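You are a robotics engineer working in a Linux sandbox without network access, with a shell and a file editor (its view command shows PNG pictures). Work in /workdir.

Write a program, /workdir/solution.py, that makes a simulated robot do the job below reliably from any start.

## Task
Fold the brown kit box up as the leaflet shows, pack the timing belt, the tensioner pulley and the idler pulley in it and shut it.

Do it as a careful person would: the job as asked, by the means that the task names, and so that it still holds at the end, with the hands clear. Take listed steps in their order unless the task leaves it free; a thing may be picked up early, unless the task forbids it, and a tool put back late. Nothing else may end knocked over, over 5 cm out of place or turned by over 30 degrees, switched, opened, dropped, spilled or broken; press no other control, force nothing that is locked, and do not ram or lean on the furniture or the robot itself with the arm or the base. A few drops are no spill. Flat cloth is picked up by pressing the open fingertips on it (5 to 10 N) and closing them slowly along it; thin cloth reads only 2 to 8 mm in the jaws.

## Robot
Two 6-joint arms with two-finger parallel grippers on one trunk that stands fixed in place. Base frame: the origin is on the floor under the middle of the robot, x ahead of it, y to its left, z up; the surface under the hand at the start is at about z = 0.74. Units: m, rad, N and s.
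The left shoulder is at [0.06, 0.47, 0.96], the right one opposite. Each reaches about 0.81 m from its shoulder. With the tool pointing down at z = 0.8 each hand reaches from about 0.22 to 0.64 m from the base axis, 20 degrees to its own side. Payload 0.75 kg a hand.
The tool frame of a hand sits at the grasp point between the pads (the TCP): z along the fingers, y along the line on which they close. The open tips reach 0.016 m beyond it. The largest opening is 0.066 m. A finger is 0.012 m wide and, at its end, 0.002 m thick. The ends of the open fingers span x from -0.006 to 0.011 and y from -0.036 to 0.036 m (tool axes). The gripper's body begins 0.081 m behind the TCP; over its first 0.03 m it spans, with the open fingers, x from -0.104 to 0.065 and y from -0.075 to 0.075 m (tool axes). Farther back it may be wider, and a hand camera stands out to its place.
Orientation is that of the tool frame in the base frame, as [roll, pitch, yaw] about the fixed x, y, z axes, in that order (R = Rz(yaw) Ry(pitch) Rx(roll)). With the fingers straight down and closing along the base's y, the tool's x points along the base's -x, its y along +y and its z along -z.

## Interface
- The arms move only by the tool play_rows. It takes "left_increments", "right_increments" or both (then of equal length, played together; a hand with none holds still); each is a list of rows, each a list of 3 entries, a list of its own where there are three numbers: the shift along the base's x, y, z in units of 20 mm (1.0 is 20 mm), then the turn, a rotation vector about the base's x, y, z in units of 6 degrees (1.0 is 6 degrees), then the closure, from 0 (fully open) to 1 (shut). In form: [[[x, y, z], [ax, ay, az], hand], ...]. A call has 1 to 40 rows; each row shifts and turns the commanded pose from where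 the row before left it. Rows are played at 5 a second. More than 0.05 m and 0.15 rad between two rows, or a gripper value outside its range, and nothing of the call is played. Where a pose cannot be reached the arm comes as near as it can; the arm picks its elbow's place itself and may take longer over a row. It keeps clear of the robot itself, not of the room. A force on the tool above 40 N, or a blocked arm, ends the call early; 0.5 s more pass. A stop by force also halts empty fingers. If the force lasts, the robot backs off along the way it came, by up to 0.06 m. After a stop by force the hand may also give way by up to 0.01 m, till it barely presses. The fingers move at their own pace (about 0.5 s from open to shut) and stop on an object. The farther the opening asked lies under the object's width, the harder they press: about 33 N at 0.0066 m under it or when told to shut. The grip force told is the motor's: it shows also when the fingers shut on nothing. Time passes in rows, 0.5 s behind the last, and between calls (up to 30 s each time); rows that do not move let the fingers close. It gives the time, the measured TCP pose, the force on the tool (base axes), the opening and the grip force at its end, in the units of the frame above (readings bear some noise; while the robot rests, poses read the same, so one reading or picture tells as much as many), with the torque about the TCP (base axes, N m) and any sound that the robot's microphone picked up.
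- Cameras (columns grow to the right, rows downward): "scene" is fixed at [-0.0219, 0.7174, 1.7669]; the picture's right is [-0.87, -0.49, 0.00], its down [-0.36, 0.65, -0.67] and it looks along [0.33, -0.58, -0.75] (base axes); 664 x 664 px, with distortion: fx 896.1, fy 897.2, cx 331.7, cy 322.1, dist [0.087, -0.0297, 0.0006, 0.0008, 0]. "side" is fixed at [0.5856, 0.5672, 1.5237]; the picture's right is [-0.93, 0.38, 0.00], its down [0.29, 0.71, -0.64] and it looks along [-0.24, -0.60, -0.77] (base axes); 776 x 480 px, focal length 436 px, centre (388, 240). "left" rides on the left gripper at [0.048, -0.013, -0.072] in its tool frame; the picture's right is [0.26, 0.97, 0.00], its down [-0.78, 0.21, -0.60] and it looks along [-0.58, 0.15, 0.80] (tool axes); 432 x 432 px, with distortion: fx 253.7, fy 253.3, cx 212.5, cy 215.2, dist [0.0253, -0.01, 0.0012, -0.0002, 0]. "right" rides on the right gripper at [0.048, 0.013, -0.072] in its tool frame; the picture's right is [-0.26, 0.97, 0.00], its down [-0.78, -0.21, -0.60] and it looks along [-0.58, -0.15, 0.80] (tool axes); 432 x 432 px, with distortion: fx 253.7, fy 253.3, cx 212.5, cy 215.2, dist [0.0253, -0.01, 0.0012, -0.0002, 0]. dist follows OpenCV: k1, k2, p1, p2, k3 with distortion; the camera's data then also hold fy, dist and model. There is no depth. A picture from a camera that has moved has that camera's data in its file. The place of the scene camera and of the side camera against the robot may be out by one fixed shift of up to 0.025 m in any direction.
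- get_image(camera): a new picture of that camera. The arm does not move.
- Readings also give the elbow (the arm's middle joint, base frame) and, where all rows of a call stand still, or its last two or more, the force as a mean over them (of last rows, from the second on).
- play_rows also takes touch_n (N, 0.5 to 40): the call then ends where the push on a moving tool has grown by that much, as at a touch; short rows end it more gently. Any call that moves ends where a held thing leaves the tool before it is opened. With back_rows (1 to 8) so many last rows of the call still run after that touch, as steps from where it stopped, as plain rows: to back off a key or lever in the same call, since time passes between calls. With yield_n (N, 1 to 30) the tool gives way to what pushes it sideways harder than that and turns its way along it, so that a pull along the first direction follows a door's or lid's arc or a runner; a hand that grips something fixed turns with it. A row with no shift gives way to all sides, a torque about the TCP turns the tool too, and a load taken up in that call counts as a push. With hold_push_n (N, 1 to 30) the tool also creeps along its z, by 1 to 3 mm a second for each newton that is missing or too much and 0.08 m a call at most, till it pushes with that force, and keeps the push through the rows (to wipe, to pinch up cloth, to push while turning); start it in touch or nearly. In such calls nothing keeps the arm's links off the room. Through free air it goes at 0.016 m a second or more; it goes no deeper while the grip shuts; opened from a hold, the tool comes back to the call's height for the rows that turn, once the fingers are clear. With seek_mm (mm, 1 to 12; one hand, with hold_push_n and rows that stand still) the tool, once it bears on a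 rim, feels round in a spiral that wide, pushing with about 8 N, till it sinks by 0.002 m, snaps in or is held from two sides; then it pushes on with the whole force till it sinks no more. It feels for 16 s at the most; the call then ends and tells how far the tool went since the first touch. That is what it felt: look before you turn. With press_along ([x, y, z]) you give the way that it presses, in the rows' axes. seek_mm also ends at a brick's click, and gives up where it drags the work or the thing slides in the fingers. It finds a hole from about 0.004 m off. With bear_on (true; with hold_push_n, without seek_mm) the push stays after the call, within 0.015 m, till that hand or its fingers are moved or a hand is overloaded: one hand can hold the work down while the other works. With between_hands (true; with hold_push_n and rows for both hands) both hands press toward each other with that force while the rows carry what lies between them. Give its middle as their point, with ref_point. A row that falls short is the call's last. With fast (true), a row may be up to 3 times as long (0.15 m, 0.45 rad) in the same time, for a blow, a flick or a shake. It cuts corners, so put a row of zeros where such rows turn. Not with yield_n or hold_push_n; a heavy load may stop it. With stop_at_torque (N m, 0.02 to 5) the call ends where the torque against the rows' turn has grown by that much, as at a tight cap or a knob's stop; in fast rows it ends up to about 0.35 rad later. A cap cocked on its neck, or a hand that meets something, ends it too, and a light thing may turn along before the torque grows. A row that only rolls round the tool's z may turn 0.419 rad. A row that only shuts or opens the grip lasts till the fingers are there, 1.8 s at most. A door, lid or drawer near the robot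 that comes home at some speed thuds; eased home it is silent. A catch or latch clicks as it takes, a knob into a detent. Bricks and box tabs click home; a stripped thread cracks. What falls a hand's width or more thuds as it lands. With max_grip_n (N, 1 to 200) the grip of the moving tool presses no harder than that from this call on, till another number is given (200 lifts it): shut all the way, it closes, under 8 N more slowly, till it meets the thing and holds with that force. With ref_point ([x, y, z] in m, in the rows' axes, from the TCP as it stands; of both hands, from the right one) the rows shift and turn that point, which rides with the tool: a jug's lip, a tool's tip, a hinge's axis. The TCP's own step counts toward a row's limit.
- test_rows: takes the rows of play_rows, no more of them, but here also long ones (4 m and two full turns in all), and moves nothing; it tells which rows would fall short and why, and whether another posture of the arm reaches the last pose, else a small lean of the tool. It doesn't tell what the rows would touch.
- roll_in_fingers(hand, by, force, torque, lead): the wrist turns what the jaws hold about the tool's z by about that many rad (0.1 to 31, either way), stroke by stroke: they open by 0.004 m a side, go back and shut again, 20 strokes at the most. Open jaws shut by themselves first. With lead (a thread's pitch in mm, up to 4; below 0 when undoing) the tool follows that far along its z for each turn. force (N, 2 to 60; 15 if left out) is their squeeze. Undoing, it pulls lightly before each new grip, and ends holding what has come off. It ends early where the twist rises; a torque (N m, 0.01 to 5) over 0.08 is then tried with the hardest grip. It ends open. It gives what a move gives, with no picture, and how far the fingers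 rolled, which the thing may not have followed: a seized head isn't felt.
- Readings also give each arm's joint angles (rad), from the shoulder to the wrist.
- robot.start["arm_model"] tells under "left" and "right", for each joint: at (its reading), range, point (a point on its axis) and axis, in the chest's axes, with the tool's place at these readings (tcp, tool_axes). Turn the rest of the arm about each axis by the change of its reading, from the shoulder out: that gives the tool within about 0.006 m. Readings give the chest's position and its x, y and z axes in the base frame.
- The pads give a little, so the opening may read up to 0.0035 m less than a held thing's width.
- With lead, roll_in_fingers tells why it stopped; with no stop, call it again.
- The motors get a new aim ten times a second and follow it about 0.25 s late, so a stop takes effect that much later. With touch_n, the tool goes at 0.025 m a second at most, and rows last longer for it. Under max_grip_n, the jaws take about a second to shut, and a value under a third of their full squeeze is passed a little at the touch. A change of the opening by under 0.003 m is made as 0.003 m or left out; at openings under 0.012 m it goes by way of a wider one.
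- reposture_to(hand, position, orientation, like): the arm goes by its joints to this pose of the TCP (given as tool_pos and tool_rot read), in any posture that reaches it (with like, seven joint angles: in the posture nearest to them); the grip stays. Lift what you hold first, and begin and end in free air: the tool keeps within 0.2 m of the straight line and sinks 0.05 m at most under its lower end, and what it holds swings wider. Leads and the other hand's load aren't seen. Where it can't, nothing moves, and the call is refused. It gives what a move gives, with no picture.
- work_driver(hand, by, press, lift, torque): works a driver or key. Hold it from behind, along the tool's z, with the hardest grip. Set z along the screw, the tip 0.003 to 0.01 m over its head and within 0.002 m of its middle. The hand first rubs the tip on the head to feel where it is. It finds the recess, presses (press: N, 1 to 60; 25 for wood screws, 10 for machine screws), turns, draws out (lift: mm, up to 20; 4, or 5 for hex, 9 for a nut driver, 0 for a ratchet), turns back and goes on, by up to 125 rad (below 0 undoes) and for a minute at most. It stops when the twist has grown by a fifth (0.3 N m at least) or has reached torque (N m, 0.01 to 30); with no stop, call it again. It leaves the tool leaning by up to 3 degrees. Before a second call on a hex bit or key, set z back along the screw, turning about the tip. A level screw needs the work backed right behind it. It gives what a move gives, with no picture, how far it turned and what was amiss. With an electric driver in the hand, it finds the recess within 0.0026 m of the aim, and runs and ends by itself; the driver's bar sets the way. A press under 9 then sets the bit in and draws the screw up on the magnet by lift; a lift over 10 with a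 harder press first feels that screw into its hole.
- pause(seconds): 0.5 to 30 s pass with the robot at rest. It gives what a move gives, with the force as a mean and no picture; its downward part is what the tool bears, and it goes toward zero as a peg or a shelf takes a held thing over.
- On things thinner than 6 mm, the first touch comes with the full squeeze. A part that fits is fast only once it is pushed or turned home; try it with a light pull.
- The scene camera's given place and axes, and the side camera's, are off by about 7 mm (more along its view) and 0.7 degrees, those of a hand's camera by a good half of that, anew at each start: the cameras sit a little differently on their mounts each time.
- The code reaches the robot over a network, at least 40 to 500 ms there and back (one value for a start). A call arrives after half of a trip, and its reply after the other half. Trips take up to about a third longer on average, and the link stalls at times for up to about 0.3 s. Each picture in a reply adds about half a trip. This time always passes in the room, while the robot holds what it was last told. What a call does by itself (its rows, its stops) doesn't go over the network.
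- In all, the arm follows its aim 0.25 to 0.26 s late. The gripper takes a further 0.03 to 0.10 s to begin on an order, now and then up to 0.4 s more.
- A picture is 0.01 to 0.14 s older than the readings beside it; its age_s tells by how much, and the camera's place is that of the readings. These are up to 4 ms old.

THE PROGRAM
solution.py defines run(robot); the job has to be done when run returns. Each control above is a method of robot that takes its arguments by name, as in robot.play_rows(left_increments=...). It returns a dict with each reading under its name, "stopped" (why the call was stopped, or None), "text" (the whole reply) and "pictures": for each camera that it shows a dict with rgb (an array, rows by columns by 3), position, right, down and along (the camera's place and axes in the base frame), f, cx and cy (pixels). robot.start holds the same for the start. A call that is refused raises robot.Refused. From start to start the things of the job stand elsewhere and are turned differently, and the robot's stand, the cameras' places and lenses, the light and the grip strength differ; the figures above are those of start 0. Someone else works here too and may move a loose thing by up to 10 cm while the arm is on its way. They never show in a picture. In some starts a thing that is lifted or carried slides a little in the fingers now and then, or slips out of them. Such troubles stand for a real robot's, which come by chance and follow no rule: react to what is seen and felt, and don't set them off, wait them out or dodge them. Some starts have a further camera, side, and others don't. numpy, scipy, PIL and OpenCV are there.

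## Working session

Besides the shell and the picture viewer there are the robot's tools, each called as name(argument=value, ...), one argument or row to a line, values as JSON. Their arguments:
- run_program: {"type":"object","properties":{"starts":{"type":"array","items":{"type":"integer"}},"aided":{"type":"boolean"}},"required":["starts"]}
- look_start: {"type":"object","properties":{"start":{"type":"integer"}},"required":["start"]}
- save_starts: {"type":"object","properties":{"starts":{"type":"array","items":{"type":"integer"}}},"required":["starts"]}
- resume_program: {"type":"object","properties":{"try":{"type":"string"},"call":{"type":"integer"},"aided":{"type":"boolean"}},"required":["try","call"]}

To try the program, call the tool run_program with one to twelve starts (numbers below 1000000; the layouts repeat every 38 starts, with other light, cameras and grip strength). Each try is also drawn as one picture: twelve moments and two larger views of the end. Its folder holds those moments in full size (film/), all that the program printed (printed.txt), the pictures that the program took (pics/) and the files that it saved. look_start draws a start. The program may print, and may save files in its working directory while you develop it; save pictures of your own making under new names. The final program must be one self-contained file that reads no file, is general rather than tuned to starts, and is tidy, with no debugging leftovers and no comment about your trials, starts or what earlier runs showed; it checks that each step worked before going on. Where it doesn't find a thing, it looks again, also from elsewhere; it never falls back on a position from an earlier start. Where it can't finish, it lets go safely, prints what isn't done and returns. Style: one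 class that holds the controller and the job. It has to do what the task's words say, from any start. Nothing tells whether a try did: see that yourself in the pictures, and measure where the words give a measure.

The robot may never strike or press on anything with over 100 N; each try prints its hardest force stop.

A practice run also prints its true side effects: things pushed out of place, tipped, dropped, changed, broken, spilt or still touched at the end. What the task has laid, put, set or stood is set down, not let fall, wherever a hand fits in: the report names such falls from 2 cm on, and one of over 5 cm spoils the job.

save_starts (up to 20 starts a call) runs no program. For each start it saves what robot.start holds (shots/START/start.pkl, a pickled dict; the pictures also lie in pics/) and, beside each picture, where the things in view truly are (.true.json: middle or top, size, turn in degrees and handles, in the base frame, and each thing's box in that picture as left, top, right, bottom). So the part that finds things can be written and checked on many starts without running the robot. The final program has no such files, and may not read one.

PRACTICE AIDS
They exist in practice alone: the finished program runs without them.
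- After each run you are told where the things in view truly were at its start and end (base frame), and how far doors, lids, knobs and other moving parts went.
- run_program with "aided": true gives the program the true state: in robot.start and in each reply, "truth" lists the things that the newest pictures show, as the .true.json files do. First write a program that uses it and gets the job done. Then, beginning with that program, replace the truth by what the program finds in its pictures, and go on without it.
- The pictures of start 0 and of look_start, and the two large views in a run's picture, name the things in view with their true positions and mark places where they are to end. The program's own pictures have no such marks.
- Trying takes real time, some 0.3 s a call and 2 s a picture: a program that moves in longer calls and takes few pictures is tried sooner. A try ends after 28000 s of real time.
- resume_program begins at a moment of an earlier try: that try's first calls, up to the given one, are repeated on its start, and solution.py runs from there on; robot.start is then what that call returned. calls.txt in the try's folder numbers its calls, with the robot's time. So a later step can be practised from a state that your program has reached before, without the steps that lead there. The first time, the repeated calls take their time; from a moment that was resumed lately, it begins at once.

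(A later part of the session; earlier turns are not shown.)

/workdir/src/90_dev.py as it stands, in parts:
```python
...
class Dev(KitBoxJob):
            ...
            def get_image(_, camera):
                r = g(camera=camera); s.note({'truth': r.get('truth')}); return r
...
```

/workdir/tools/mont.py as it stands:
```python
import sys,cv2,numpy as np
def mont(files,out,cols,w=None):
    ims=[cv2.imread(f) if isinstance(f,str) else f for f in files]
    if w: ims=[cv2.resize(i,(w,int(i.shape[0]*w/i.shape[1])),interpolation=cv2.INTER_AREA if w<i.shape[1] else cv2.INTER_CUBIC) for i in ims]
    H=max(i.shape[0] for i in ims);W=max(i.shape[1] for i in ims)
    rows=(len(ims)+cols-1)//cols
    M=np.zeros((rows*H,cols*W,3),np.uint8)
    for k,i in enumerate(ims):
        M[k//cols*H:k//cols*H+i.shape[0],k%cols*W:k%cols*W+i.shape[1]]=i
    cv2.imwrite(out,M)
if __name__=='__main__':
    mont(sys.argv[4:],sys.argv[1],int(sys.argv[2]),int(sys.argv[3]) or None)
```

```bash
cd /workdir; ls runs/083_start1008 runs/083_start1008/film; ls runs/083_start1008/pics | grep png | tail -50 | tr '\n' ' '; tail -150 runs/083_start1008/calls.txt | cut -c1-110
```

```text
runs/083_start1008:
calls.txt
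film
film.png
pics
printed.txt
solution.py

runs/083_start1008/film:
00_0s.png
01_90s.png
02_189s.png
03_401s.png
04_543s.png
05_720s.png
06_935s.png
07_1046s.png
08_1144s.png
09_1289s.png
10_1391s.png
11_1494s.png
489_scene.png 490_side.png 493_right.png 495_right.png 497_right.png 507_right.png 511_right.png 512_left.png 513_scene.png 514_side.png 517_right.png 518_scene.png 519_side.png 521_right.png 523_right.png 525_right.png 535_right.png 539_right.png 540_left.png 541_scene.png 542_side.png 545_right.png 548_right.png 549_left.png 550_scene.png 551_side.png 586_right.png 587_left.png 588_scene.png 589_side.png 591_right.png 592_left.png 593_scene.png 594_side.png 626_right.png 627_left.png 628_scene.png 629_side.png 631_right.png 632_left.png 633_scene.png 634_side.png 664_right.png 665_left.png 666_scene.png 667_side.png 669_right.png 670_left.png 671_scene.png 672_side.png 481 1159.5 s play_rows
482 1161.8 s play_rows
483 1163.5 s pause
484 1164.5 s play_rows
485 1166.0 s play_rows
486 1170.2 s play_rows
487 1172.2 s play_rows
488 1173.7 s play_rows
489 1175.1 s play_rows
490 1175.4 s get_image
491 1176.8 s play_rows
492 1178.0 s play_rows
493 1181.8 s play_rows
494 1182.1 s get_image
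495 1182.5 s get_image
496 1183.0 s get_image
497 1183.4 s get_image
498 1187.9 s play_rows
499 1192.2 s play_rows
500 1192.5 s get_image
501 1193.8 s play_rows
502 1198.0 s play_rows
503 1198.4 s get_image
504 1198.8 s get_image
505 1199.3 s get_image
506 1199.7 s get_image
507 1205.4 s play_rows
508 1206.4 s play_rows
509 1212.0 s play_rows
510 1219.8 s play_rows
511 1221.0 s play_rows
512 1222.8 s play_rows
513 1224.6 s play_rows
514 1227.9 s play_rows
515 1228.9 s play_rows
516 1229.9 s play_rows
517 1230.9 s play_rows
518 1231.9 s play_rows
519 1233.0 s play_rows
520 1234.1 s play_rows
521 1235.3 s play_rows
522 1236.4 s play_rows
523 1237.4 s play_rows
524 1238.4 s play_rows
525 1239.4 s play_rows
526 1240.4 s play_rows
527 1243.0 s play_rows
528 1244.2 s play_rows
529 1245.4 s play_rows
530 1246.6 s play_rows
531 1247.8 s play_rows
532 1249.0 s play_rows
533 1264.8 s pause
534 1266.4 s play_rows
535 1268.3 s play_rows
536 1279.1 s pause
537 1280.1 s play_rows
538 1282.5 s play_rows
539 1287.5 s play_rows
540 1287.8 s get_image
541 1288.2 s get_image
542 1288.7 s get_image
543 1289.1 s get_image
544 1292.6 s play_rows
545 1292.8 s get_image
546 1293.3 s get_image
547 1293.7 s get_image
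548 1294.1 s get_image
549 1300.7 s play_rows
550 1301.6 s play_rows
551 1307.8 s play_rows
552 1314.8 s play_rows
553 1316.0 s play_rows
554 1317.8 s play_rows
555 1319.4 s play_rows
556 1322.6 s play_rows
557 1323.6 s play_rows
558 1324.8 s play_rows
559 1325.9 s play_rows
560 1327.0 s play_rows
561 1328.0 s play_rows
562 1329.0 s play_rows
563 1330.1 s play_rows
564 1331.2 s play_rows
565 1332.2 s play_rows
566 1333.2 s play_rows
567 1334.2 s play_rows
568 1335.2 s play_rows
569 1337.8 s play_rows
570 1339.0 s play_rows
571 1340.2 s play_rows
572 1356.0 s pause
573 1357.4 s play_rows
574 1359.2 s play_rows
575 1370.0 s pause
576 1371.0 s play_rows
577 1373.5 s play_rows
578 1378.5 s play_rows
579 1378.8 s get_image
580 1379.2 s get_image
581 1379.7 s get_image
582 1380.1 s get_image
583 1389.6 s play_rows
584 1389.9 s get_image
585 1390.4 s get_image
586 1390.8 s get_image
587 1391.2 s get_image
588 1397.6 s play_rows
589 1398.6 s play_rows
590 1405.2 s play_rows
591 1412.0 s play_rows
592 1413.5 s play_rows
593 1415.3 s play_rows
594 1416.9 s play_rows
595 1420.1 s play_rows
596 1421.1 s play_rows
597 1422.1 s play_rows
598 1423.1 s play_rows
599 1424.2 s play_rows
600 1425.2 s play_rows
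601 1426.2 s play_rows
602 1427.2 s play_rows
603 1429.8 s play_rows
604 1431.0 s play_rows
605 1432.2 s play_rows
606 1433.4 s play_rows
607 1434.6 s play_rows
608 1435.8 s play_rows
609 1451.6 s pause
610 1452.8 s play_rows
611 1454.6 s play_rows
612 1465.5 s pause
613 1466.5 s play_rows
614 1468.8 s play_rows
615 1473.9 s play_rows
616 1474.2 s get_image
617 1474.7 s get_image
618 1475.1 s get_image
619 1475.6 s get_image
620 1479.2 s play_rows
621 1479.5 s get_image
622 1480.0 s get_image
623 1480.4 s get_image
624 1480.9 s get_image
625 1484.0 s play_rows
626 1485.8 s play_rows
627 1487.2 s play_rows
628 1489.2 s play_rows
629 1491.3 s reposture_to
630 1493.5 s reposture_to
```

```bash
cd /workdir && sed -n 385,465p src/40_fold.py
```

```text
        _, v, w = self.fingertip(self.back, -V)
        return np.degrees(np.arctan2(91.6 - v, w - 49.5))

    def bring_lid_over(self):
        """Pushes the back wall upright before the lid comes down, lest the wings land on the back ears.  A lid that
        is still stiff serves as the lever; once it is creased, the push has to go on the wall itself."""
        front, back, R, along = self.front, self.back, self.stance(-U, 0, 50), self.heading(V)
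        if self.folds["lid"] < 25:
            keys = ((22, 0, 160, 0), (40, 5, 155, 0), (55, 15, 140, 0), (68, 22, 110, 0), (78, 30, 70, 3),
                    (88, 45, 55, 3), (90, 52, 55.5, 3))
            way = [self.hinge_pose(*key) for key in (keys[0], *blend(keys, 5))]
        else:
            keys = ((self.folds["back wall"] - 15, 0, 0), (70, 3, 0), (90, 4, 0), (90, 2, 0.03), (90, 3, OPENING))
            way = [self.at(self.on("back wall", (0, 134, 0), {"back wall": wall}), self.stance(-U, 0, -54),
                           V, -push * V, gap) for wall, push, gap in (keys[0], *blend(keys, 6))]
        self.approach(front, 0, self.at((0, -120, 100), R), self.at((0, -105, 32), R))
        self.move(front, self.at((0, -95, 32), R))
        self.approach(back, way[0].gap, way[0].shifted(0.09 * along + 0.13 * UP), way[0].shifted(0.09 * along), way[0])
        self.move(back, *way, *map(self.lid_pose, (54, 56, 58, 60)))
        self.move(front, self.at((0, -140, 32), R))

    def tuck_flap(self):
        """Holds the flap in with one finger while the other hand lowers the lid, till the flap is behind the wall."""
        front, back, along = self.front, self.back, self.heading(V)

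        def pose(lid, flap, push):
            spot = self.on("flap", (0, 337.6, -1), {"back wall": 90, "lid": lid, "flap": flap})
            return self.at(spot, self.stance(-U, 0, 50), push=push * V)

        self.move(back, *map(self.lid_pose, (63, 66, 69, 72, 74)))
        lid = min(self.felt_lid() + 1, 80)
        if lid < 63:
            raise Trouble("the wings don't go in")
        self.move(front, *[pose(lid, 60, 0).shifted(-d * along) for d in (0.04, 0.015)])
        self.learn(front)
        keys = blend(((55, 0), (80, 2), (95, 4), (106, 5)), 4)
        self.move_both(**{front: [pose(lid, *key) for key in keys],
                          back: [self.lid_pose(74, 3 + push) for _, push in keys]})
        for aim in range(76, 97, 2):
            if self.felt_lid() < 80:
                lid = min(self.felt_lid() + 3, 80)
                self.move_both(**{front: [pose(lid, min(142 - lid / 2, 106), 5)], back: [self.lid_pose(aim, 7)]})
        self.move(front, pose(lid, 102, 0).shifted(0.002 * UP - 0.015 * along))

    def press_lid(self):
        """Presses the lid down level; tells whether it went, or the flap stands on the front wall."""
        hand, along = self.front, self.heading(V)

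        def pose(lid, up=0, push=0):
            spot = self.on("lid", (0, 292.6, -up), {"back wall": 90, "lid": lid})
            return self.at(spot, self.stance(-U, 0, 25), push=-push * W)

        aside = pose(80, 15).shifted(-0.05 * along)
        self.move(hand, aside, pose(80, 12), *[pose(lid, 0, 3) for lid in (81, 83, 85)])
        if self.fingertip(hand)[2] > 72:
            self.move(hand, pose(80, 15), aside.shifted(-0.03 * along))
            return False
        self.move(hand, pose(87, 0, 4), pose(89, 0, 4))
        for push in (4, 6, 9, 13):
            self.move(hand, pose(90, 0, push), pose(90, 0, push))
            if self.fingertip(hand)[2] < 51.5:
                break
        self.wait(15)
        self.move(self.back, self.lid_pose(82, 0).shifted(0.03 * (along + UP)))
        self.move(hand, pose(90, 20), step=0.005)
        self.wait(10)
        return True

    def shut_lid(self):
        """The leaflet's step 8: the lid comes down with its wings and flap inside the walls."""
        if not self.is_at(self.packing_pose(), 3) and self.folds["back wall"] + self.folds["lid"] < 105:
            self.shift_box(self.packing_pose())
            self.rise(self.front)
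        self.bring_lid_over()
        self.folds.update({"back wall": 48, "lid": 47})
        for _ in range(3):
            self.tuck_flap()
            if self.press_lid():
                self.folds.update({"back wall": 88, "lid": 92, "flap": 87})
                return
        raise Trouble("the flap doesn't go in")
```

View /workdir/runs/083_start1008/film.png

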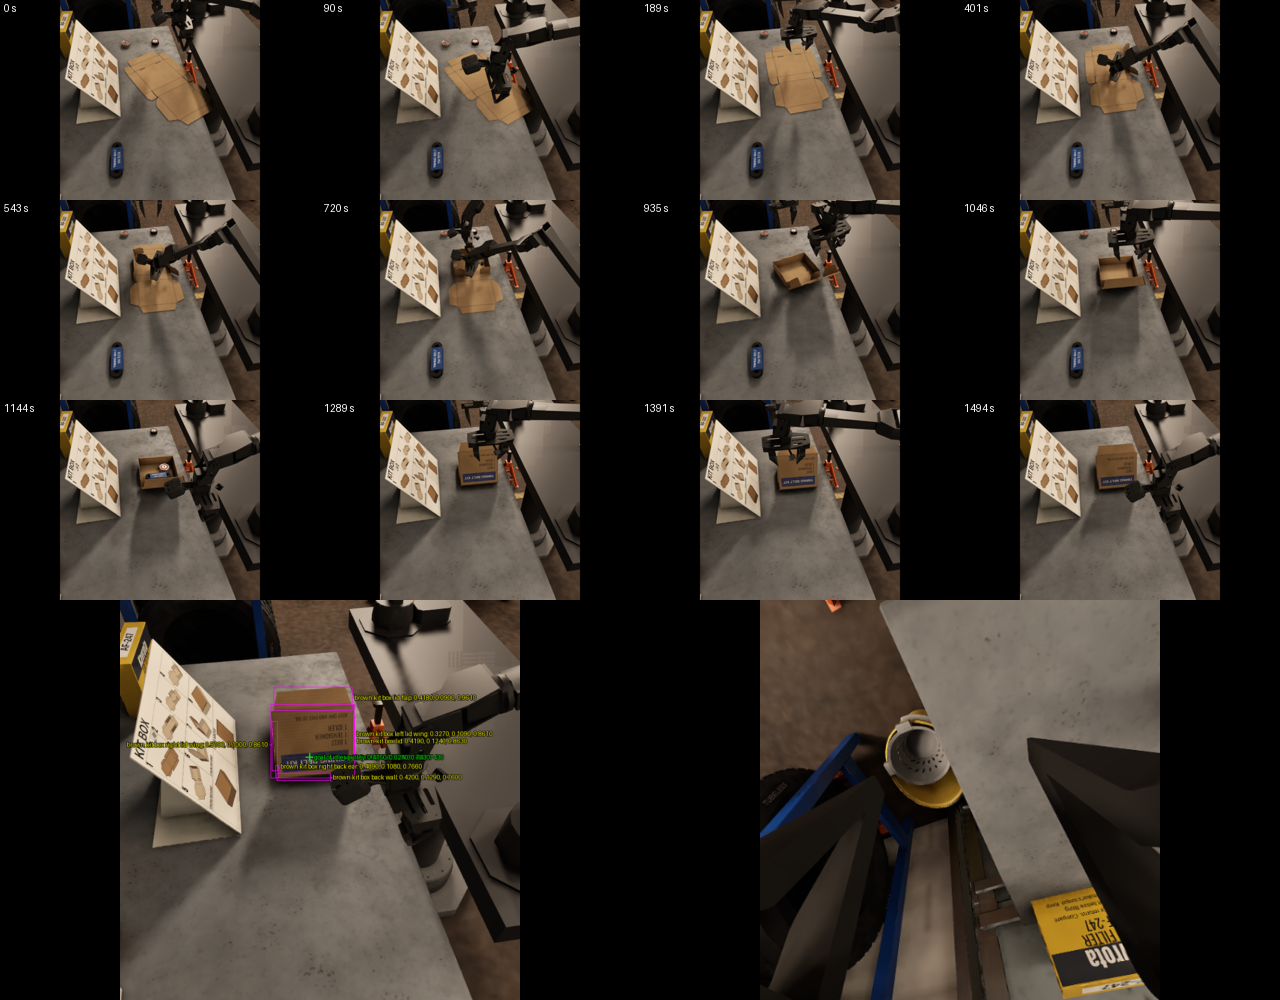

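```bash
cd /workdir && P=runs/083_start1008/pics; python3 tools/mont.py v/a.png 4 400 $P/545_right.png $P/548_right.png $P/549_left.png $P/551_side.png $P/586_right.png $P/587_left.png $P/589_side.png $P/591_right.png $P/626_right.png $P/629_side.png $P/669_right.png $P/672_side.png; cat $P/586_right.json; sed -n 340,385p src/40_fold.py
```

```text
{"position": [0.3634, -0.2096, 1.015], "right": [-0.983, 0.1834, 0.009], "down": [0.1293, 0.6561, 0.7436], "along": [0.1304, 0.7321, -0.6687], "f": 253.7, "cx": 212.5, "cy": 215.2, "fy": 253.3, "dist": [0.0253, -0.01, 0.0012, -0.0002, 0], "model": "radial", "age_s": 0.101}        wide = pose(95)._replace(gap=OPENING)
        outside = [wide.drawn_back(0.07).shifted(0.05 * UP), wide.drawn_back(0.07)]
        self.approach(hand, OPENING, *outside, wide.drawn_back(0.045))
        self.move(hand, wide, step=0.012)
        self.move(hand, *[pose(a) for a in (90, 100, 110, 120, 128, 136, 144, 150, 156, 162, 162) for _ in range(2)])
        self.wait(5)
        self.move(hand, *map(pose, (150, 135, 120, 108, 95)), wide, *outside[::-1])
        self.leave_rim()
        self.folds["wing", k] = 92

    def bend_flap(self):
        """Grips the flap and bends it in; its spring is what holds the lid shut later."""
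        hand, start = self.back, [self.folds[name] for name in ("back wall", "lid", "flap")]

        def pose(wall, lid, flap):
            folds = {"back wall": wall, "lid": lid, "flap": flap}
            return self.at(self.on("flap", (0, 330, CARD / 2), folds),
                           self.axes(-U, -self.placements(folds)["flap"][0] @ V))

        self.carry_box(self.packing_pose(), 8)
        grip = pose(*start)
        self.approach(hand, OPENING, grip.drawn_back(0.06), grip.drawn_back(0.04))
        self.move(hand, grip, step=0.015)
        self.grip_card(hand, grip)
        self.move(hand, *[pose(*angles) for angles in blend([start, (38, 0, 115)], 24)])
        self.wait(4)
        self.move(hand, *[pose(*angles) for angles in blend([(38, 0, 115), (44, 0, 68)], 8)])
        self.release_card(hand, pose(44, 0, 68), 0.05)
        self.leave_rim()
        self.folds.update({"back wall": 38, "lid": 7, "flap": 64})

    # ------------------------------------------------------------------- shutting

    def hinge_pose(self, wall, lid, distance, push=0):
        """The upper finger on the lid, so far from its crease; when near that, the lower one is on the back wall."""
        lean = np.interp(lid, (0, 50, 70, 90), (-54, -49.5, -32, -14))
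        spot = self.on("lid", (0, 139.6 + distance, 0), {"back wall": wall, "lid": lid})
        return self.at(spot, self.stance(-U, 0, lean), -V, -push * V, OPENING)

    def lid_pose(self, lid, push=3):
        """The fingers across the hinge: they hold the back wall upright and the lid at an angle."""
        return self.hinge_pose(90, lid, np.interp(lid, (50, 70, 90), (55.3, 58.5, 62.6)), push)

    def felt_lid(self):
        """The lid's angle, as the finger on it tells."""
        _, v, w = self.fingertip(self.back, -V)
```

View /workdir/v/a.png

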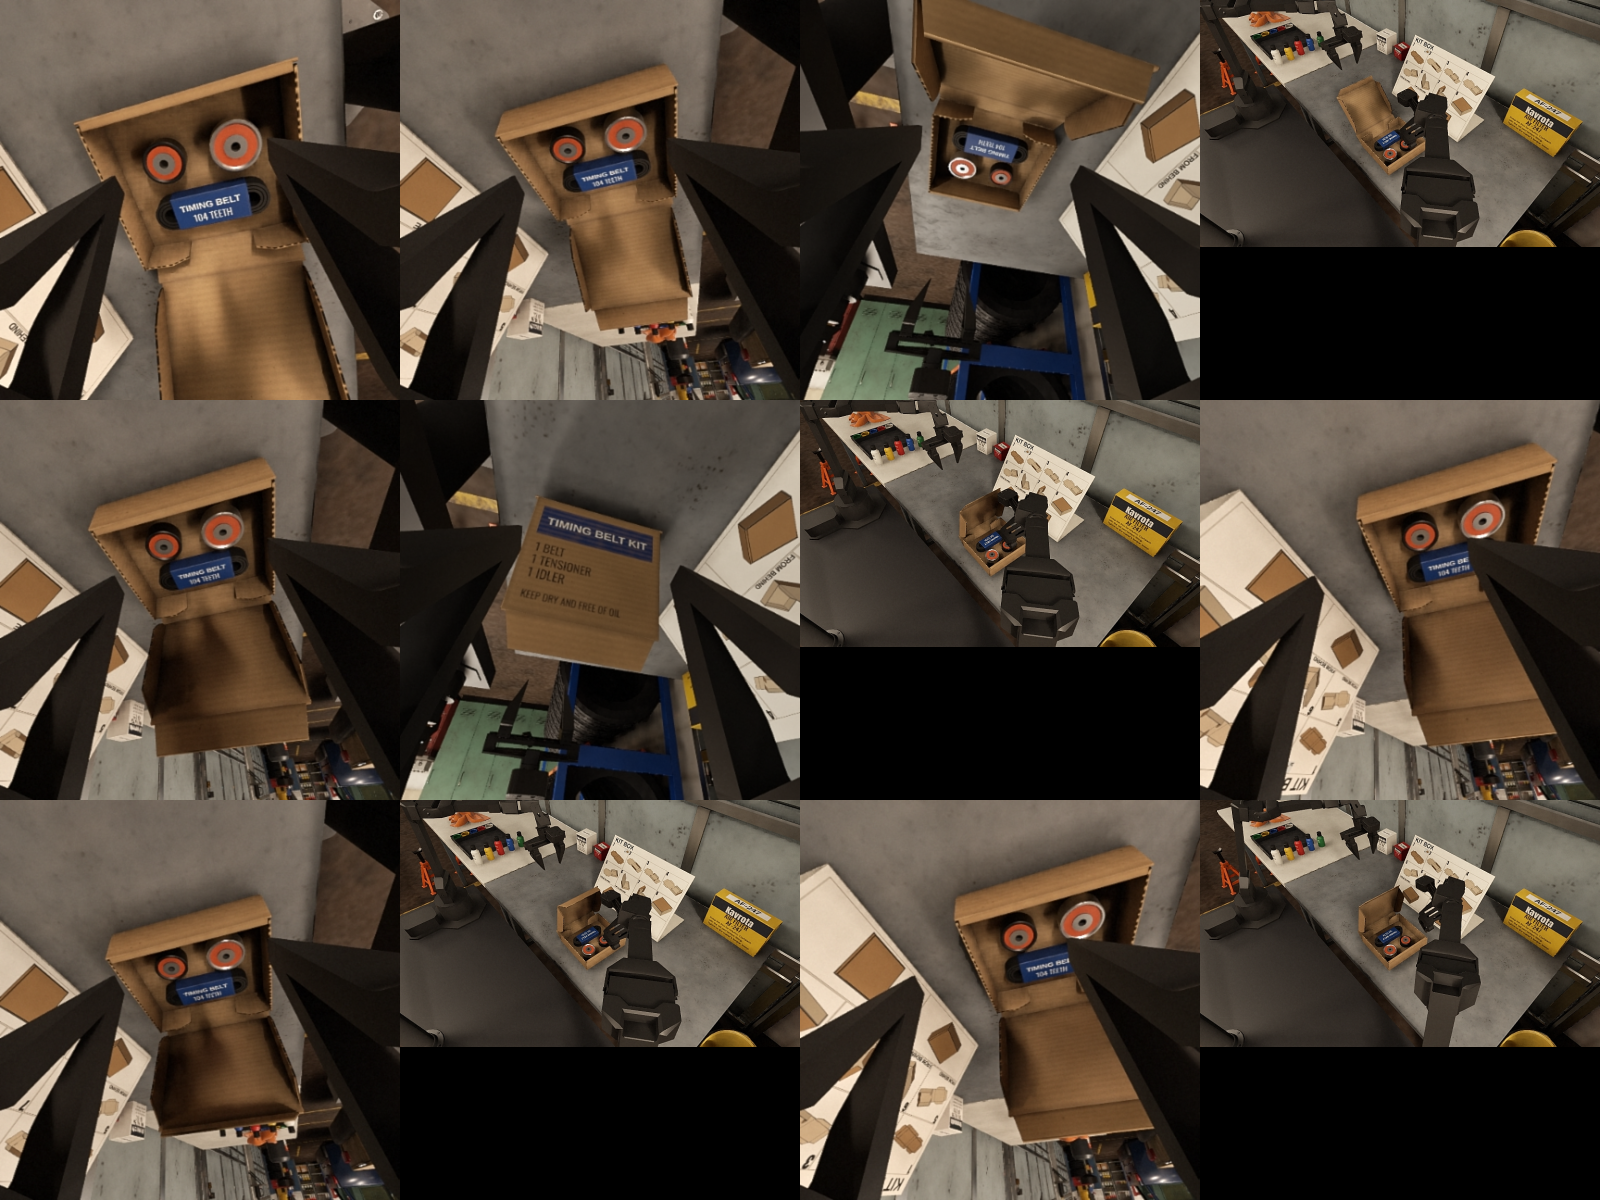

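```bash
cd /workdir && ls runs | grep ^082; f=$(ls -d runs/082* | head -1); awk '/shut_lid/{p=1} p' $f/log.txt | cut -c1-230; cat src/10_arm.py
```

```text
082_start684
082_start690
082_start693
082_start698
082_start712
082_start717
082_start719
082_start724
26 shut_lid  t=1044
      .bring_lid_over:1245 F[  -1.3 -106.6   32. ] e[-1.3 -1.6  0.1] F[-3 -3  2] g0.0 | box [-1 -1] -0 fw89 wt83 iw96 bw37 lid7 flap64 sN90 feN90 beN86 wN92 sF89 beF90
      .bring_lid_over:1246 F[ -0.1 -95.8  32.3] e[-0.1 -0.8  0.4] F[-4 -3  2] g0.0 | box [-1 -1] -0 fw90 wt83 iw96 bw37 lid7 flap64 sN90 feN90 beN86 wN92 sF89 beF90
      .bring_lid_over:1247 B[ -2.5 304.6  48.7] e[-2.5  0.2 -2.6] F[ 3  2 -4] g65.4 | box [-1 -1] -0 fw90 wt83 iw96 bw37 lid7 flap64 sN90 feN90 wN92 sF89 beF90 wF86
      .bring_lid_over:1248 B[ 4.6 67.9 63. ] e[4.5 0.  5.1] F[ 0  2 -2] g65.4 | box [-1 -1] -0 fw90 wt83 iw96 bw90 lid54 flap64 feN90 beN90 wN92 beF90 wF87
      .bring_lid_over:1249 F[   1.2 -140.    32. ] e[1.2 0.  0.1] F[ 2  3 -3] g0.0 | box [-1 -1] -0 fw89 wt83 iw96 bw90 lid54 feN90 beN90 wN92 sF89 beF90 wF87
      .tuck_flap:1259 B[ 4.8 63.9 56.3] e[ 4.6 -0.   4.7] F[-4  5  3] g65.4 | box [-1 -1] -0 fw89 wt83 iw96 bw90 lid69 flap64 feN90 beN90 sF89 beF90 wF87
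      .tuck_flap:1263 F[  -1.6 -104.3   98.5] e[-1.6  1.7  1.2] F[-4 -3  2] g0.0 | box [-1 -1] -0 fw89 wt83 iw96 bw90 lid69 flap64 feN90 beN90 sF89 beF90 wF87
      .tuck_flap:1266 F[  6.6 -77.   88.7] e[ 6.4 -2.4  2.2] F[-3 -9  3] g0.0 B[ 4.7 62.4 55.4] e[ 4.7 -1.6  3.8] F[-3  7  4] g66.0 | box [-1 -1] -0 fw89 wt83 iw96 bw90 lid70 flap104 feN90 beN90 sF89 beF90 wF87
      .tuck_flap:1271 F[  5.4 -77.2  77.9] e[ 5.3 -0.6  1.2] F[ 1 -2  2] g0.0 B[ 4.8 62.3 55.2] e[ 4.6 -1.   4.4] F[-6  9  2] g65.7 | box [-1 -1] -0 fw89 wt83 iw96 bw90 lid71 flap107 feN90 beN90 sF89 beF90 wF87
      .tuck_flap:1271 F[  5.8 -78.   76.8] e[ 5.6 -0.8  2.7] F[ 1 -2  3] g0.0 B[ 5.2 61.8 54.9] e[ 5.1 -1.   5.2] F[-6  9  3] g65.7 | box [0 0] -0 fw89 wt83 iw96 bw90 lid72 flap107 feN90 beN90 sF89 beF90 wF87
      .tuck_flap:1271 F[  5.7 -78.7  72.1] e[ 5.5 -0.7  1.9] F[ 1 -3  2] g0.0 B[ 5.5 61.3 54.8] e[ 5.3 -1.1  6.1] F[-4  9  2] g65.7 | box [0 0] -0 fw89 wt83 iw96 bw90 lid74 flap107 feN90 beN90 sF89 beF90 wF87
      .tuck_flap:1271 F[  5.3 -79.5  69.2] e[ 5.1 -0.9  2.6] F[ 1 -2  3] g0.0 B[ 5.9 61.  54.3] e[ 5.7 -0.9  6.7] F[-5  8  4] g65.4 | box [0 0] -0 fw89 wt83 iw96 bw90 lid75 flap106 feN90 beN90 sF89 beF90 wF87
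      .tuck_flap:1271 F[  4.8 -80.9  64.7] e[ 4.6 -1.6  2.1] F[ 2 -2  3] g0.0 B[ 5.8 60.3 53.5] e[ 5.7 -1.2  7. ] F[-6 10  4] g65.4 | box [ 0 -1] -0 fw89 wt83 iw96 bw90 lid76 flap105 feN90 beN90 sF89 beF90 wF87
      .tuck_flap:1271 F[  4.7 -81.6  59.4] e[ 4.5 -1.6  1.7] F[ 0 -3  2] g0.0 B[ 6.2 59.5 52.5] e[ 6.  -1.8  7.1] F[-6  9  4] g66.0 | box [ 0 -1] -0 fw89 wt83 iw96 bw90 lid78 flap104 feN90 beN90 sF89 beF90 wF87
      .tuck_flap:1271 F[  5.3 -83.   54.9] e[ 5.1 -2.7  0.4] F[ 1 -3  2] g0.0 B[ 7.4 58.4 51.6] e[ 7.3 -2.5  7.3] F[-7 10  5] g66.0 | box [ 0 -2] -0 fw89 wt83 iw96 bw90 lid80 flap104 feN90 beN90 sF89 beF90 wF87
      .tuck_flap:1271 F[  5.6 -83.5  54.3] e[ 5.4 -3.2 -0.2] F[ 0 -3  1] g0.0 B[ 7.4 58.5 50.9] e[ 7.2 -2.2  7.8] F[-5 10  5] g65.7 | box [ 0 -2] -0 fw89 wt83 iw96 bw90 lid82 flap105 feN90 beN90 sF89 beF90 wF87
      .tuck_flap:1272 F[  2.  -92.3  56.8] e[1.9 3.  0.3] F[ 4  3 -4] g0.0 | box [ 0 -3] -0 fw89 wt83 iw96 bw90 lid82 flap95 feN90 beN90 sF89 beF90 wF87
      .press_lid:1283 F[  0.9 -59.5  65. ] e[0.9 1.2 0.7] F[1 1 4] g0.0 | box [ 0 -4] -0 fw89 wt83 iw96 bw90 lid84 flap94 feN90 beN90 sF89 beF90 wF88
      .press_lid:1287 F[ -0.5 -61.7  52.3] e[-0.5 -0.4 -1.4] F[0 1 3] g0.0 | box [ 0 -4] -0 fw89 wt83 iw96 bw90 lid89 flap91 feN90 beN90 sF89 beF90 wF88
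      .press_lid:1289 F[ -0.6 -61.7  49.4] e[-0.6 -0.3 -1.6] F[1 1 3] g0.0 | box [ 0 -4] -0 fw89 wt83 iw96 bw90 lid90 flap90 feN90 beN90 sF89 beF90 wF88
      .press_lid:1293 B[ 3.4 93.2 82.1] e[3.4 0.9 4.5] F[ 4 -5 -2] g65.4 | box [ 0 -5] -0 fw90 wt83 iw96 bw90 lid91 flap89 feN90 beN90 sF89 beF90 wF88
      .press_lid:1294 F[  1.3 -61.1  70.1] e[ 1.3  0.3 -1. ] F[ 0  0 -3] g0.0 | box [ 0 -5] -0 fw89 wt83 iw96 bw90 lid92 flap88 feN90 beN90 sF89 beF90 wF88
   seen [ 1 -6 -1] bw90 lid92 flap70(88) beN83(90) wF82(88) [-1  1

    # ---------------------------------------------------------------- kinematics

    @staticmethod
    def forward(hand, q):
        upper = rot_z(q[0]) @ rot_y(q[1] + CRANK)
        fore = rot_z(q[0]) @ rot_y(q[1] + q[2])
        R = fore @ rot_z(q[3]) @ rot_y(q[4]) @ rot_z(q[5])
        return SHOULDER[hand] + upper[:, 2] * UPPER_ARM + fore[:, 2] * FOREARM + R[:, 2] * HAND, R

    @staticmethod
    def inverse(hand, p, R):
        """The joint angles for a pose; the arm points at a wrist place that it cannot reach."""
        w = p - R[:, 2] * HAND - SHOULDER[hand]
        bend = np.arccos(np.clip((w @ w - UPPER_ARM ** 2 - FOREARM ** 2) / (2 * UPPER_ARM * FOREARM), -1, 1))
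        waist = np.arctan2(w[1], w[0])
        lean = (np.arctan2(np.hypot(w[0], w[1]), w[2])
                - np.arctan2(FOREARM * np.sin(bend), UPPER_ARM + FOREARM * np.cos(bend)))
        M = (rot_z(waist) @ rot_y(lean + bend)).T @ R
        return np.array([waist, lean - CRANK, bend + CRANK, np.arctan2(M[1, 2], M[0, 2]),
                         np.arccos(np.clip(M[2, 2], -1, 1)), np.arctan2(M[2, 1], -M[2, 0])])

    def jacobian(self, hand, q):
        p = self.forward(hand, q)[0]
        return np.column_stack([(self.forward(hand, q + d)[0] - p) / 1e-5 for d in np.eye(6) * 1e-5])

    def read_pose(self, hand):
        return (np.array(self.reading[hand + "_tool_pos"]),
                Rotation.from_euler("xyz", self.reading[hand + "_tool_rot"]).as_matrix())

    def joints(self, hand):
        return self.inverse(hand, *self.read_pose(hand))

    def corrected(self, hand, q, errors=None):
        """Where the tool truly is when its joints read q."""
        e = self.errors[hand] if errors is None else errors
        p, R = self.forward(hand, q + e[6:12])
        return p + e[12:15], R

    def pose(self, hand):
        return self.corrected(hand, self.joints(hand))

    def joints_for(self, hand, p, R):
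        e = self.errors[hand]
        return self.inverse(hand, p - e[12:15], R) - e[6:12]

    # -------------------------------------------------------------------- motion

    def note(self, reply):
        self.reading.update(reply)
        self.clicks += sum(line.count("click") for line in re.findall("heard: .*", reply.get("text") or ""))
        return reply

    def reset(self, hand):
        """Brings an arm to its resting pose and posture, from where its commands are known exactly."""
        p, R = self.rest_pose(hand)
        self.note(self.robot.reposture_to(hand=hand, position=p.tolist(),
                                          like=list(self.robot.start[hand + "_joint angles"]),
                                          orientation=Rotation.from_matrix(R).as_euler("xyz").tolist()))
        self.command[hand], self.goal[hand], self.aim[hand] = (p, R), Pose(*self.pose(hand)), self.joints(hand)
        self.slack[hand], self.trim[hand] = np.zeros(6), np.zeros(3)
        self.unsure.discard(hand)

    @staticmethod
    def rest_pose(hand):
        return SHOULDER[hand] * [0, 1, 0] + [0.33, 0, 0.98], tool_axes(-UP, [0, 1, 0])

    @staticmethod
    def sag(q):
        """How far each joint gives way to the arm's weight."""
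        fore = rot_y(q[1] + q[2])
        wrist = fore @ rot_z(q[3])
        lever = np.cross(UP, (wrist @ rot_y(q[4]))[:, 2])
        return 1e-3 * np.array([0, 17.3 * np.sin(q[1] + CRANK) + 9.7 * fore[0, 2] + 2.8 * lever[1], 11.3 * fore[0, 2],
                                6.5 * lever @ fore[:, 2], 3.9 * lever @ wrist[:, 1], 0])

    def command_for(self, hand, pose):
        """What to command for a pose, against sag and friction and to push as hard as it says."""
        q = self.joints_for(hand, pose.p + self.trim[hand], pose.R)
        self.slack[hand] = np.clip(self.slack[hand] + (q - self.aim[hand]) / 0.001, -1, 1)
        self.goal[hand], self.aim[hand] = pose._replace(gap=None), q
        self.gap[hand] = self.gap[hand] if pose.gap is None else pose.gap
        lead = self.jacobian(hand, q).T @ pose.push / JOINT_STIFFNESS - self.sag(q)
        return self.forward(hand, q + lead + self.slack[hand] * (JOINT_LAG + 0.44 * np.abs(lead)))

    def rows_for(self, ways):
        """The rows for ways of poses, {hand: [Pose, ...]}, and for each row the index of the pose it leads to."""
        rows, index = {hand: [] for hand in ways}, []
        for i in range(max(map(len, ways.values()))):
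            steps = {}
            for hand, way in ways.items():
                (p0, R0), (p, R) = self.command[hand], self.command_for(hand, way[min(i, len(way) - 1)])
                steps[hand], self.command[hand] = (p - p0, rotvec(R @ R0.T)), (p, R)
            n = 1 + int(max(max(np.linalg.norm(d) / 0.045, np.linalg.norm(w) / 0.145) for d, w in steps.values()))
            index += [i] * n
            for hand, (d, w) in steps.items():
                closure = float(np.clip(1 - self.gap[hand] / OPENING, 0, 1))
                rows[hand] += [[(d / n / 0.02).tolist(), (w / n / np.radians(6)).tolist(), closure]] * n
        return rows, index

    def play(self, ways, retries=8, **options):
        """Plays ways of poses, and goes on where card has only brushed both fingers."""
        ways = {hand: [pose._replace(gap=self.gap[hand]) if pose.gap is None and i == 0 else pose
                       for i, pose in enumerate(way)] for hand, way in ways.items()}
        rows, index = self.rows_for(ways)
        for first in range(0, len(index), 40):
            reply = self.note(self.robot.play_rows(**{h + "_increments": r[first:first + 40] for h, r in rows.items()},
                                                   **options))
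            if reply["stopped"] or "out of reach" in reply["text"]:
                break
        else:
            return
        row = re.search(r"row (\d+)", reply["text"])
        done = index[min(first + (int(row[1]) - 1 if row else 0), len(index) - 1)]
        for hand in HANDS if reply["stopped"] else ways:
            self.aim[hand] = self.joints(hand)
            self.command[hand] = self.forward(hand, self.aim[hand] - self.sag(self.aim[hand]))
            self.unsure.add(hand)
        for hand in ways:
            self.goal[hand] = Pose(*self.pose(hand))
        if "left the tool" not in str(reply["stopped"]) or not retries:
            raise Trouble(reply["stopped"] or "a pose is out of reach")
        rest = {hand: way[min(done, len(way) - 1):] for hand, way in ways.items()}
        self.play({**{hand: [self.goal[hand]] for hand in HANDS}, **rest}, retries - 1, **options)

    def between(self, hand, poses, step):
        """The way from the hand's goal through these poses, cut into rows."""
        p0, R0 = self.goal[hand][:2]
        way = []
        for p, R, *rest in poses:
            w = rotvec(R @ R0.T)
            n = int(max(1, np.ceil(np.linalg.norm(p - p0) / step), np.ceil(np.linalg.norm(w) / 0.12)))
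            way += [Pose(p0 + (p - p0) * k / n, turn(w * k / n) @ R0, *rest) for k in range(1, n + 1)]
            p0, R0 = p, R
        return way

    def move(self, hand, *poses, step=0.025, **options):
        self.play({hand: self.between(hand, poses, step)}, **options)

    def move_both(self, step=0.025, **ways):
        self.play({hand: self.between(hand, way, step) for hand, way in ways.items()})

    def swing(self, hand, p, R):
        """The way to a pose by the joints, for long turns in free air."""
        start, goal = self.joints_for(hand, *self.goal[hand][:2]), self.joints_for(hand, p, R)
        n = int(np.ceil(np.abs((goal - start) / [0.05, 0.05, 0.06, 0.07, 0.07, 0.09]).max())) + 1
        return [self.corrected(hand, start + (goal - start) * k / n) for k in range(1, n + 1)]

    def learn(self, hand, gain=0.7):
        """In free air: takes the hand's miss into the moves to come."""
        p, R = self.pose(hand)
        miss = self.goal[hand].p - p
        if hand in self.unsure:
            self.command[hand] = self.command[hand][0] - miss, R @ self.goal[hand].R.T @ self.command[hand][1]
            self.unsure.remove(hand)
        else:
            self.trim[hand] = np.clip(self.trim[hand] + gain * miss, -0.005, 0.005)

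    def set_grip(self, hand, gap, **options):
        self.play({hand: [self.goal[hand]._replace(gap=gap)] * 2}, **options)

    def opening(self, hand):
        return self.reading[hand + "_finger_gap"]

    def wait(self, seconds):
        self.note(self.robot.pause(seconds=seconds))
```

```bash
cd /workdir && cat src/30_touch.py; sed -n 100,184p src/00_head.py
```

```text
    # ------------------------------------------------------- hands in the box frame

    def stance(self, camera, lean_u=0.0, lean_v=0.0):
        """Tool axes: upright with the hand's camera toward that direction, then leant (degrees) so that the
        fingers point that far toward +u and +v."""
        fingers = unit([np.tan(np.radians(lean_u)), np.tan(np.radians(lean_v)), -1])
        axis = np.cross(-W, fingers)
        return self.axes(turn(axis / np.sinc(np.arccos(-fingers[2]) / np.pi)) @ unit(camera), fingers)

    def axes(self, camera, fingers):
        x, z = self.heading(camera), self.heading(fingers)
        return np.column_stack([x, np.cross(z, x), z])

    @staticmethod
    def lean_for(hand, place):
        """How far a tool has to lean away from its shoulder to reach a place in the base frame."""
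        distance = np.linalg.norm((place - SHOULDER[hand])[:2])
        return np.degrees(np.arcsin(np.clip((distance - 0.555) / (HAND + TIP[2]), 0, 0.75)))

    def reaching(self, hand, place, least):
        """Tool axes leant away from the shoulder, by at least so many degrees, and enough to reach the place."""
        way = unit((place - SHOULDER[hand]) * [1, 1, 0])
        c, s = cos_sin(max(least, self.lean_for(hand, place)))
        return tool_axes(s * way - c * UP, np.cross(UP, way))

    def at(self, point, R, finger=None, push=(0, 0, 0), gap=None):
        """The pose that puts a fingertip on a point (mm): the one on that side, or the middle between both."""
        side = 0 if finger is None else np.sign(R[:, 1] @ self.heading(finger))
        tip = TIP + [0, side * (OPENING if gap is None else gap) / 2, 0]
        return Pose(self.world(point) - R @ tip, R, self.heading(push), gap)

    def fingertip(self, hand, finger=None):
        p, R = self.pose(hand)
        side = 0 if finger is None else np.sign(R[:, 1] @ self.heading(finger))
        return self.local(p + R @ (TIP + [0, side * self.opening(hand) / 2, 0]))

    def on(self, panel, point, folds=None):
        """Where a point of a panel, given as on the flat blank, is."""
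        R, t = self.placements(folds)[panel]
        return R @ np.asarray(point, float) + t

    def go(self, hand, *poses):
        """By the joints to the first pose, and straight on through the others."""
        self.move(hand, *self.swing(hand, *poses[0][:2]), *poses[1:], step=0.035)

    def approach(self, hand, gap, *poses):
        """Goes through free air with this opening, to a pose just short of the work."""
        if hand in self.pins:
            self.rise(hand)
        self.gap[hand] = gap
        self.go(hand, *poses)
        self.learn(hand)

    def rise(self, hand, height=85):
        """Goes up till the fingertips are at least so high (mm), as straight as the arm's reach allows."""
        p, R = self.goal[hand][:2]
        self.pins.pop(hand, None)
        way = BENCH + height * MM - (p + R @ TIP)[2]
        if way > 0.005:
            self.move(hand, self.within_reach(hand, Pose(p + UP * way, R)))

    @staticmethod
    def within_reach(hand, pose):
        """A pose in free air, brought as much nearer to the shoulder as the arm needs."""
        wrist = pose.p - pose.R[:, 2] * HAND - SHOULDER[hand]
        beyond = max(np.linalg.norm(wrist[:2]) - np.sqrt(0.585 ** 2 - wrist[2] ** 2), 0)
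        return pose.shifted(-beyond * unit(wrist * [1, 1, 0]))

    def park(self, hand):
        self.rise(hand, self.safe_height(hand))
        self.go(hand, Pose(*self.rest_pose(hand)))

    def safe_height(self, hand):
        return 255 if hand == self.back and self.folds["back wall"] > 10 else 95

    def pin(self, hand, point, force, lean):
        """Holds the card down on the bench with the shut fingertips, unless it does so already."""
        if self.pins.get(hand) == point:
            return
        R, spot = self.stance((-1, -0.3 * np.sign(lean[1]), 0), *lean), np.array([*point, 0.0])
        self.approach(hand, 0, self.at(spot + 90 * W, R), self.at(spot + 14 * W, R))
        self.move(hand, self.at(spot + 6 * W, R), *[self.at(spot + 5 * W, R, push=-f * W) for f in (8, force)])
        self.pins[hand] = point

    def grip_card(self, hand, pose):
        """Shuts the jaws gently on a panel, and feels whether it is there."""
        self.move(hand, *[pose._replace(gap=gap) for gap in (0.05, 0.035, 0.02, 0.01, 0, 0, 0)])
        if self.opening(hand) < 0.0008:
            raise Trouble("the jaws missed the card")

    def release_card(self, hand, pose, back):
        self.move(hand, pose._replace(gap=0.01), pose._replace(gap=0.02), pose.drawn_back(back))

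    def overlook(self, again=False):
        """Pictures of the box from the front and from the back, by the hands that are free.  In looking again
        both hands take part, from farther out."""
        ways, u = {}, 50 if again else -20
        for hand, m in ((self.front, -1), (self.back, 1)):
            if again or hand not in self.pins:
                self.rise(hand, self.safe_height(hand))
                spot = (u, 235, 280) if self.safe_height(hand) > 200 else (u, 150 * m, 200)
                self.gap[hand] = OPENING
                view = self.within_reach(hand, self.at(spot, self.stance(m * V, 0, -15 * m)))
                ways[hand] = self.swing(hand, view.p, view.R)
        self.move_both(0.04, **ways)
        for hand in ways:
            self.learn(hand)
        return [self.look(name) for name in (*ways, *self.fixed)]

    def let_go(self):
        """Eases both hands off whatever they touch or hold, and takes them to their resting poses."""
        for hand in self.goal:
            self.goal[hand] = Pose(*self.pose(hand))
        hands = [hand for hand in (self.back, self.front) if hand in self.goal]
        for hand in hands:
            pose = self.goal[hand]
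            with suppress(*self.mishaps):
                self.play({hand: [pose._replace(gap=min(self.opening(hand) + 0.016, OPENING))] * 3}, max_grip_n=200)
                self.move(hand, pose.drawn_back(0.012),
                          self.within_reach(hand, pose.drawn_back(0.05))._replace(gap=OPENING), step=0.012)
        for hand in hands:
            with suppress(*self.mishaps):
                self.rise(hand, self.safe_height(hand) + 50)
            with suppress(*self.mishaps):
                self.reset(hand)


def cos_sin(degrees):
    return np.cos(np.radians(degrees)), np.sin(np.radians(degrees))


def blend(keys, steps):
    """The values on the way from the first of these keys through the others, in so many steps each."""
    keys = np.array(keys, float)
    return [a + (b - a) * k / steps for a, b in zip(keys, keys[1:]) for k in range(1, steps + 1)]


def climb(score, x, ways, steps):
    """Raises a score by steps of these sizes along these ways."""
    best = score(x)
    for step in steps:
        for way in ways:
            for sign in (1, -1):
                while (new := score(x + sign * step * way)) > best:
                    x, best = x + sign * step * way, new
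    return x


def turn(rotvec):
    return cv2.Rodrigues(np.asarray(rotvec, float))[0]


def rotvec(R):
    return Rotation.from_matrix(R).as_rotvec()


def rot_z(a):
    c, s = np.cos(a), np.sin(a)
    return np.array([[c, -s, 0], [s, c, 0], [0, 0, 1.0]])


def rot_y(a):
    c, s = np.cos(a), np.sin(a)
    return np.array([[c, 0, s], [0, 1.0, 0], [-s, 0, c]])


def tool_axes(fingers, closing):
    """The tool's orientation, from the way that its fingers point and the line on which they close."""
    z = unit(fingers)
    y = unit(np.asarray(closing, float) - z * (z @ closing))
    return np.column_stack([np.cross(y, z), y, z])


class Pose(NamedTuple):
    """Where a tool is to be, how hard it is to push there (N) and, if that is to change, its opening."""
    p: np.ndarray
    R: np.ndarray
    push: np.ndarray = np.zeros(3)
    gap: float = None

    def shifted(self, by):
        return self._replace(p=self.p + by)

    def drawn_back(self, by):
        return self.shifted(-by * self.R[:, 2])

    def turned(self, Q, centre):
        return self._replace(p=centre + Q @ (self.p - centre), R=Q @ self.R)


class Trouble(Exception):
    """A step didn't work."""


class KitBoxJob:
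    """The controller and the job.  It keeps a model of the box, its pose and its folds, from which it plans each
    step, and which it fits to new pictures after each step."""

    def __init__(self, robot):
        self.robot, self.mishaps = robot, (Trouble, robot.Refused)
        self.reading = dict(robot.start)
        self.command, self.goal, self.aim, self.slack, self.trim = {}, {}, {}, {}, {}
        self.gap, self.unsure = {h: OPENING for h in HANDS}, set()
        self.fixed = [c for c in ("scene", "side") if c in robot.start["pictures"]]
        self.errors = {c: np.zeros(15 if c in HANDS else 6) for c in (*HANDS, *self.fixed)}
        self.card_colour = {c: (0.66, 150) for c in self.errors}
        self.box = None
        self.sense, self.front, self.back = 1, "right", "left"
        self.folds = {name: 0.0 for name in PANELS}
        self.sightings, self.pins, self.locked, self.packed, self.clicks = [], {}, set(), set(), 0
```

```bash
cd /workdir && cat > solution.py <<'E'
import numpy as np
def run(robot):
    r = robot.start
    for k in r:
        if k.startswith(('left_tool', 'right_tool', 'left_contact', 'right_contact')): print(k, r[k])
    T = {}
    for c in ('right', 'left', 'scene', 'side'):
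        for t in robot.get_image(camera=c).get('truth') or []: T[t['name']] = t
    for n, t in T.items(): print(n.replace('brown kit box ', ''), t['centre'], t.get('yaw'), t.get('now'))
E
```

```text
(no output)
```

resume_program(
  try="083_start1008",
  call=514,
  aided=true,
)

```text
start 1008: the program crashed; ended at 1230 s after 4 calls; force stops 0; side effects: kit box back is still touched; kit box flap is still touched; picture: runs/084_start1008/film.png
truly, at the start (base frame, m): brown kit box middle [0.397, 0.009, 0.741], turned 24.0 degrees; timing belt middle [0.632, 0.473, 0.751], turned -92.0 degrees; brown kit box inside top [0.396, 0.01, 0.743], turned 24.0 degrees; tensioner pulley middle [0.557, -0.3, 0.751], turned -161.0 degrees; idler pulley middle [0.369, -0.287, 0.751], turned -12.0 degrees; brown kit box left front ear middle [0.334, -0.147, 0.741], turned to -0.0 degrees (shut 90.0, open 0.0); brown kit box inner wall middle [0.466, -0.147, 0.741], turned to 0.0 degrees (shut 90.0, open 0.0); brown kit box wall top middle [0.455, -0.122, 0.741], turned to -0.0 degrees (shut 90.0, open 0.0); brown kit box front wall middle [0.444, -0.097, 0.741], turned to -0.0 degrees (shut 90.0, open 0.0); brown kit box back wall middle [0.35, 0.115, 0.741], turned to -0.0 degrees (shut 90.0, open 0.0); brown kit box lid middle [0.305, 0.216, 0.741], turned to -0.0 degrees (shut 90.0, open 0.0); brown kit box left side middle [0.287, -0.04, 0.741], turned to 0.0 degrees (shut 90.0, open 0.0); brown kit box left back ear middle [0.24, 0.065, 0.741], turned to 0.0 degrees (shut 90.0, open 0.0); brown kit box left lid wing middle [0.203, 0.174, 0.741], turned to 0.0 degrees (shut 90.0, open 0.0); brown kit box right back ear middle [0.461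, 0.163, 0.741], turned to 0.0 degrees (shut 90.0, open 0.0); brown kit box right lid wing middle [0.405, 0.263, 0.741], turned to 0.0 degrees (shut 90.0, open 0.0)
truly, at the end (base frame, m): brown kit box middle [0.4, 0.006, 0.741], turned -3.0 degrees; tensioner pulley middle [0.358, -0.021, 0.754], turned -100.0 degrees; brown kit box lid flap middle [0.396, -0.077, 0.811], turned to 81.0 degrees (shut 90.0, open 0.0); brown kit box wall top middle [0.396, -0.082, 0.79], turned to 81.8 degrees (shut 90.0, open 0.0); brown kit box back wall middle [0.404, 0.098, 0.766], turned to 88.0 degrees (shut 90.0, open 0.0); brown kit box lid middle [0.4, 0.015, 0.809], turned to 78.8 degrees (shut 90.0, open 0.0); brown kit box front wall middle [0.396, -0.086, 0.766], turned to 89.5 degrees (shut 90.0, open 0.0); brown kit box right lid wing middle [0.491, 0.003, 0.792], turned to 92.1 degrees (shut 90.0, open 0.0); brown kit box left lid wing middle [0.309, 0.012, 0.792], turned to 93.6 degrees (shut 90.0, open 0.0); brown kit box right side middle [0.497, 0.002, 0.766], turned to 89.1 degrees (shut 90.0, open 0.0); brown kit box left side middle [0.303, 0.01, 0.766], turned to 90.2 degrees (shut 90.0, open 0.0); box leaflet middle [0.71, 0.061, 0.873], turned -90.0 degrees
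truly, parts that move: brown kit box left front ear turns from 90 (shut) to 0 (open) degrees: -0 at the start, -77.4 to 139.3 on the way, 89.6 at the end; brown kit box inner wall turns from 90 (shut) to 0 (open) degrees: 0 at the start, 0 to 109.7 on the way, 97.3 at the end; brown kit box wall top turns from 90 (shut) to 0 (open) degrees: -0 at the start, -0 to 98.3 on the way, 81.8 at the end; brown kit box front wall turns from 90 (shut) to 0 (open) degrees: -0 at the start, -0 to 90.5 on the way, 89.5 at the end; brown kit box back wall turns from 90 (shut) to 0 (open) degrees: -0 at the start, -0.6 to 90.5 on the way, 88 at the end; brown kit box lid turns from 90 (shut) to 0 (open) degrees: -0 at the start, -1.2 to 78.8 on the way, 78.8 at the end; brown kit box left side turns from 90 (shut) to 0 (open) degrees: 0 at the start, 0 to 160.4 on the way, 90.2 at the end; brown kit box left back ear turns from 90 (shut) to 0 (open) degrees: 0 at the start, -77.3 to 146.8 on the way, 89.5 at the end
left_tool_pos [0.4099, 0.0773, 0.8082]
left_tool_rot [-2.636, 0.037, 3.077]
left_contact_force [-5.6, 11.3, 3.2]
right_tool_pos [0.3946, -0.0792, 0.83]
right_tool_rot [2.295, 0.073, -3.072]
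right_contact_force [-4.9, -10.0, 3.1]
brown kit box [0.4, 0.006, 0.741] -3.0 None
timing belt [0.402, 0.041, 0.754] 178.0 None
Traceback (most recent call last):
  File "solution.py", line 9, in run
    for n, t in T.items(): print(n.replace('brown kit box ', ''), t['centre'], t.get('yaw'), t.get('now'))
                                                                  ~^^^^^^^^^^
KeyError: 'centre'
```

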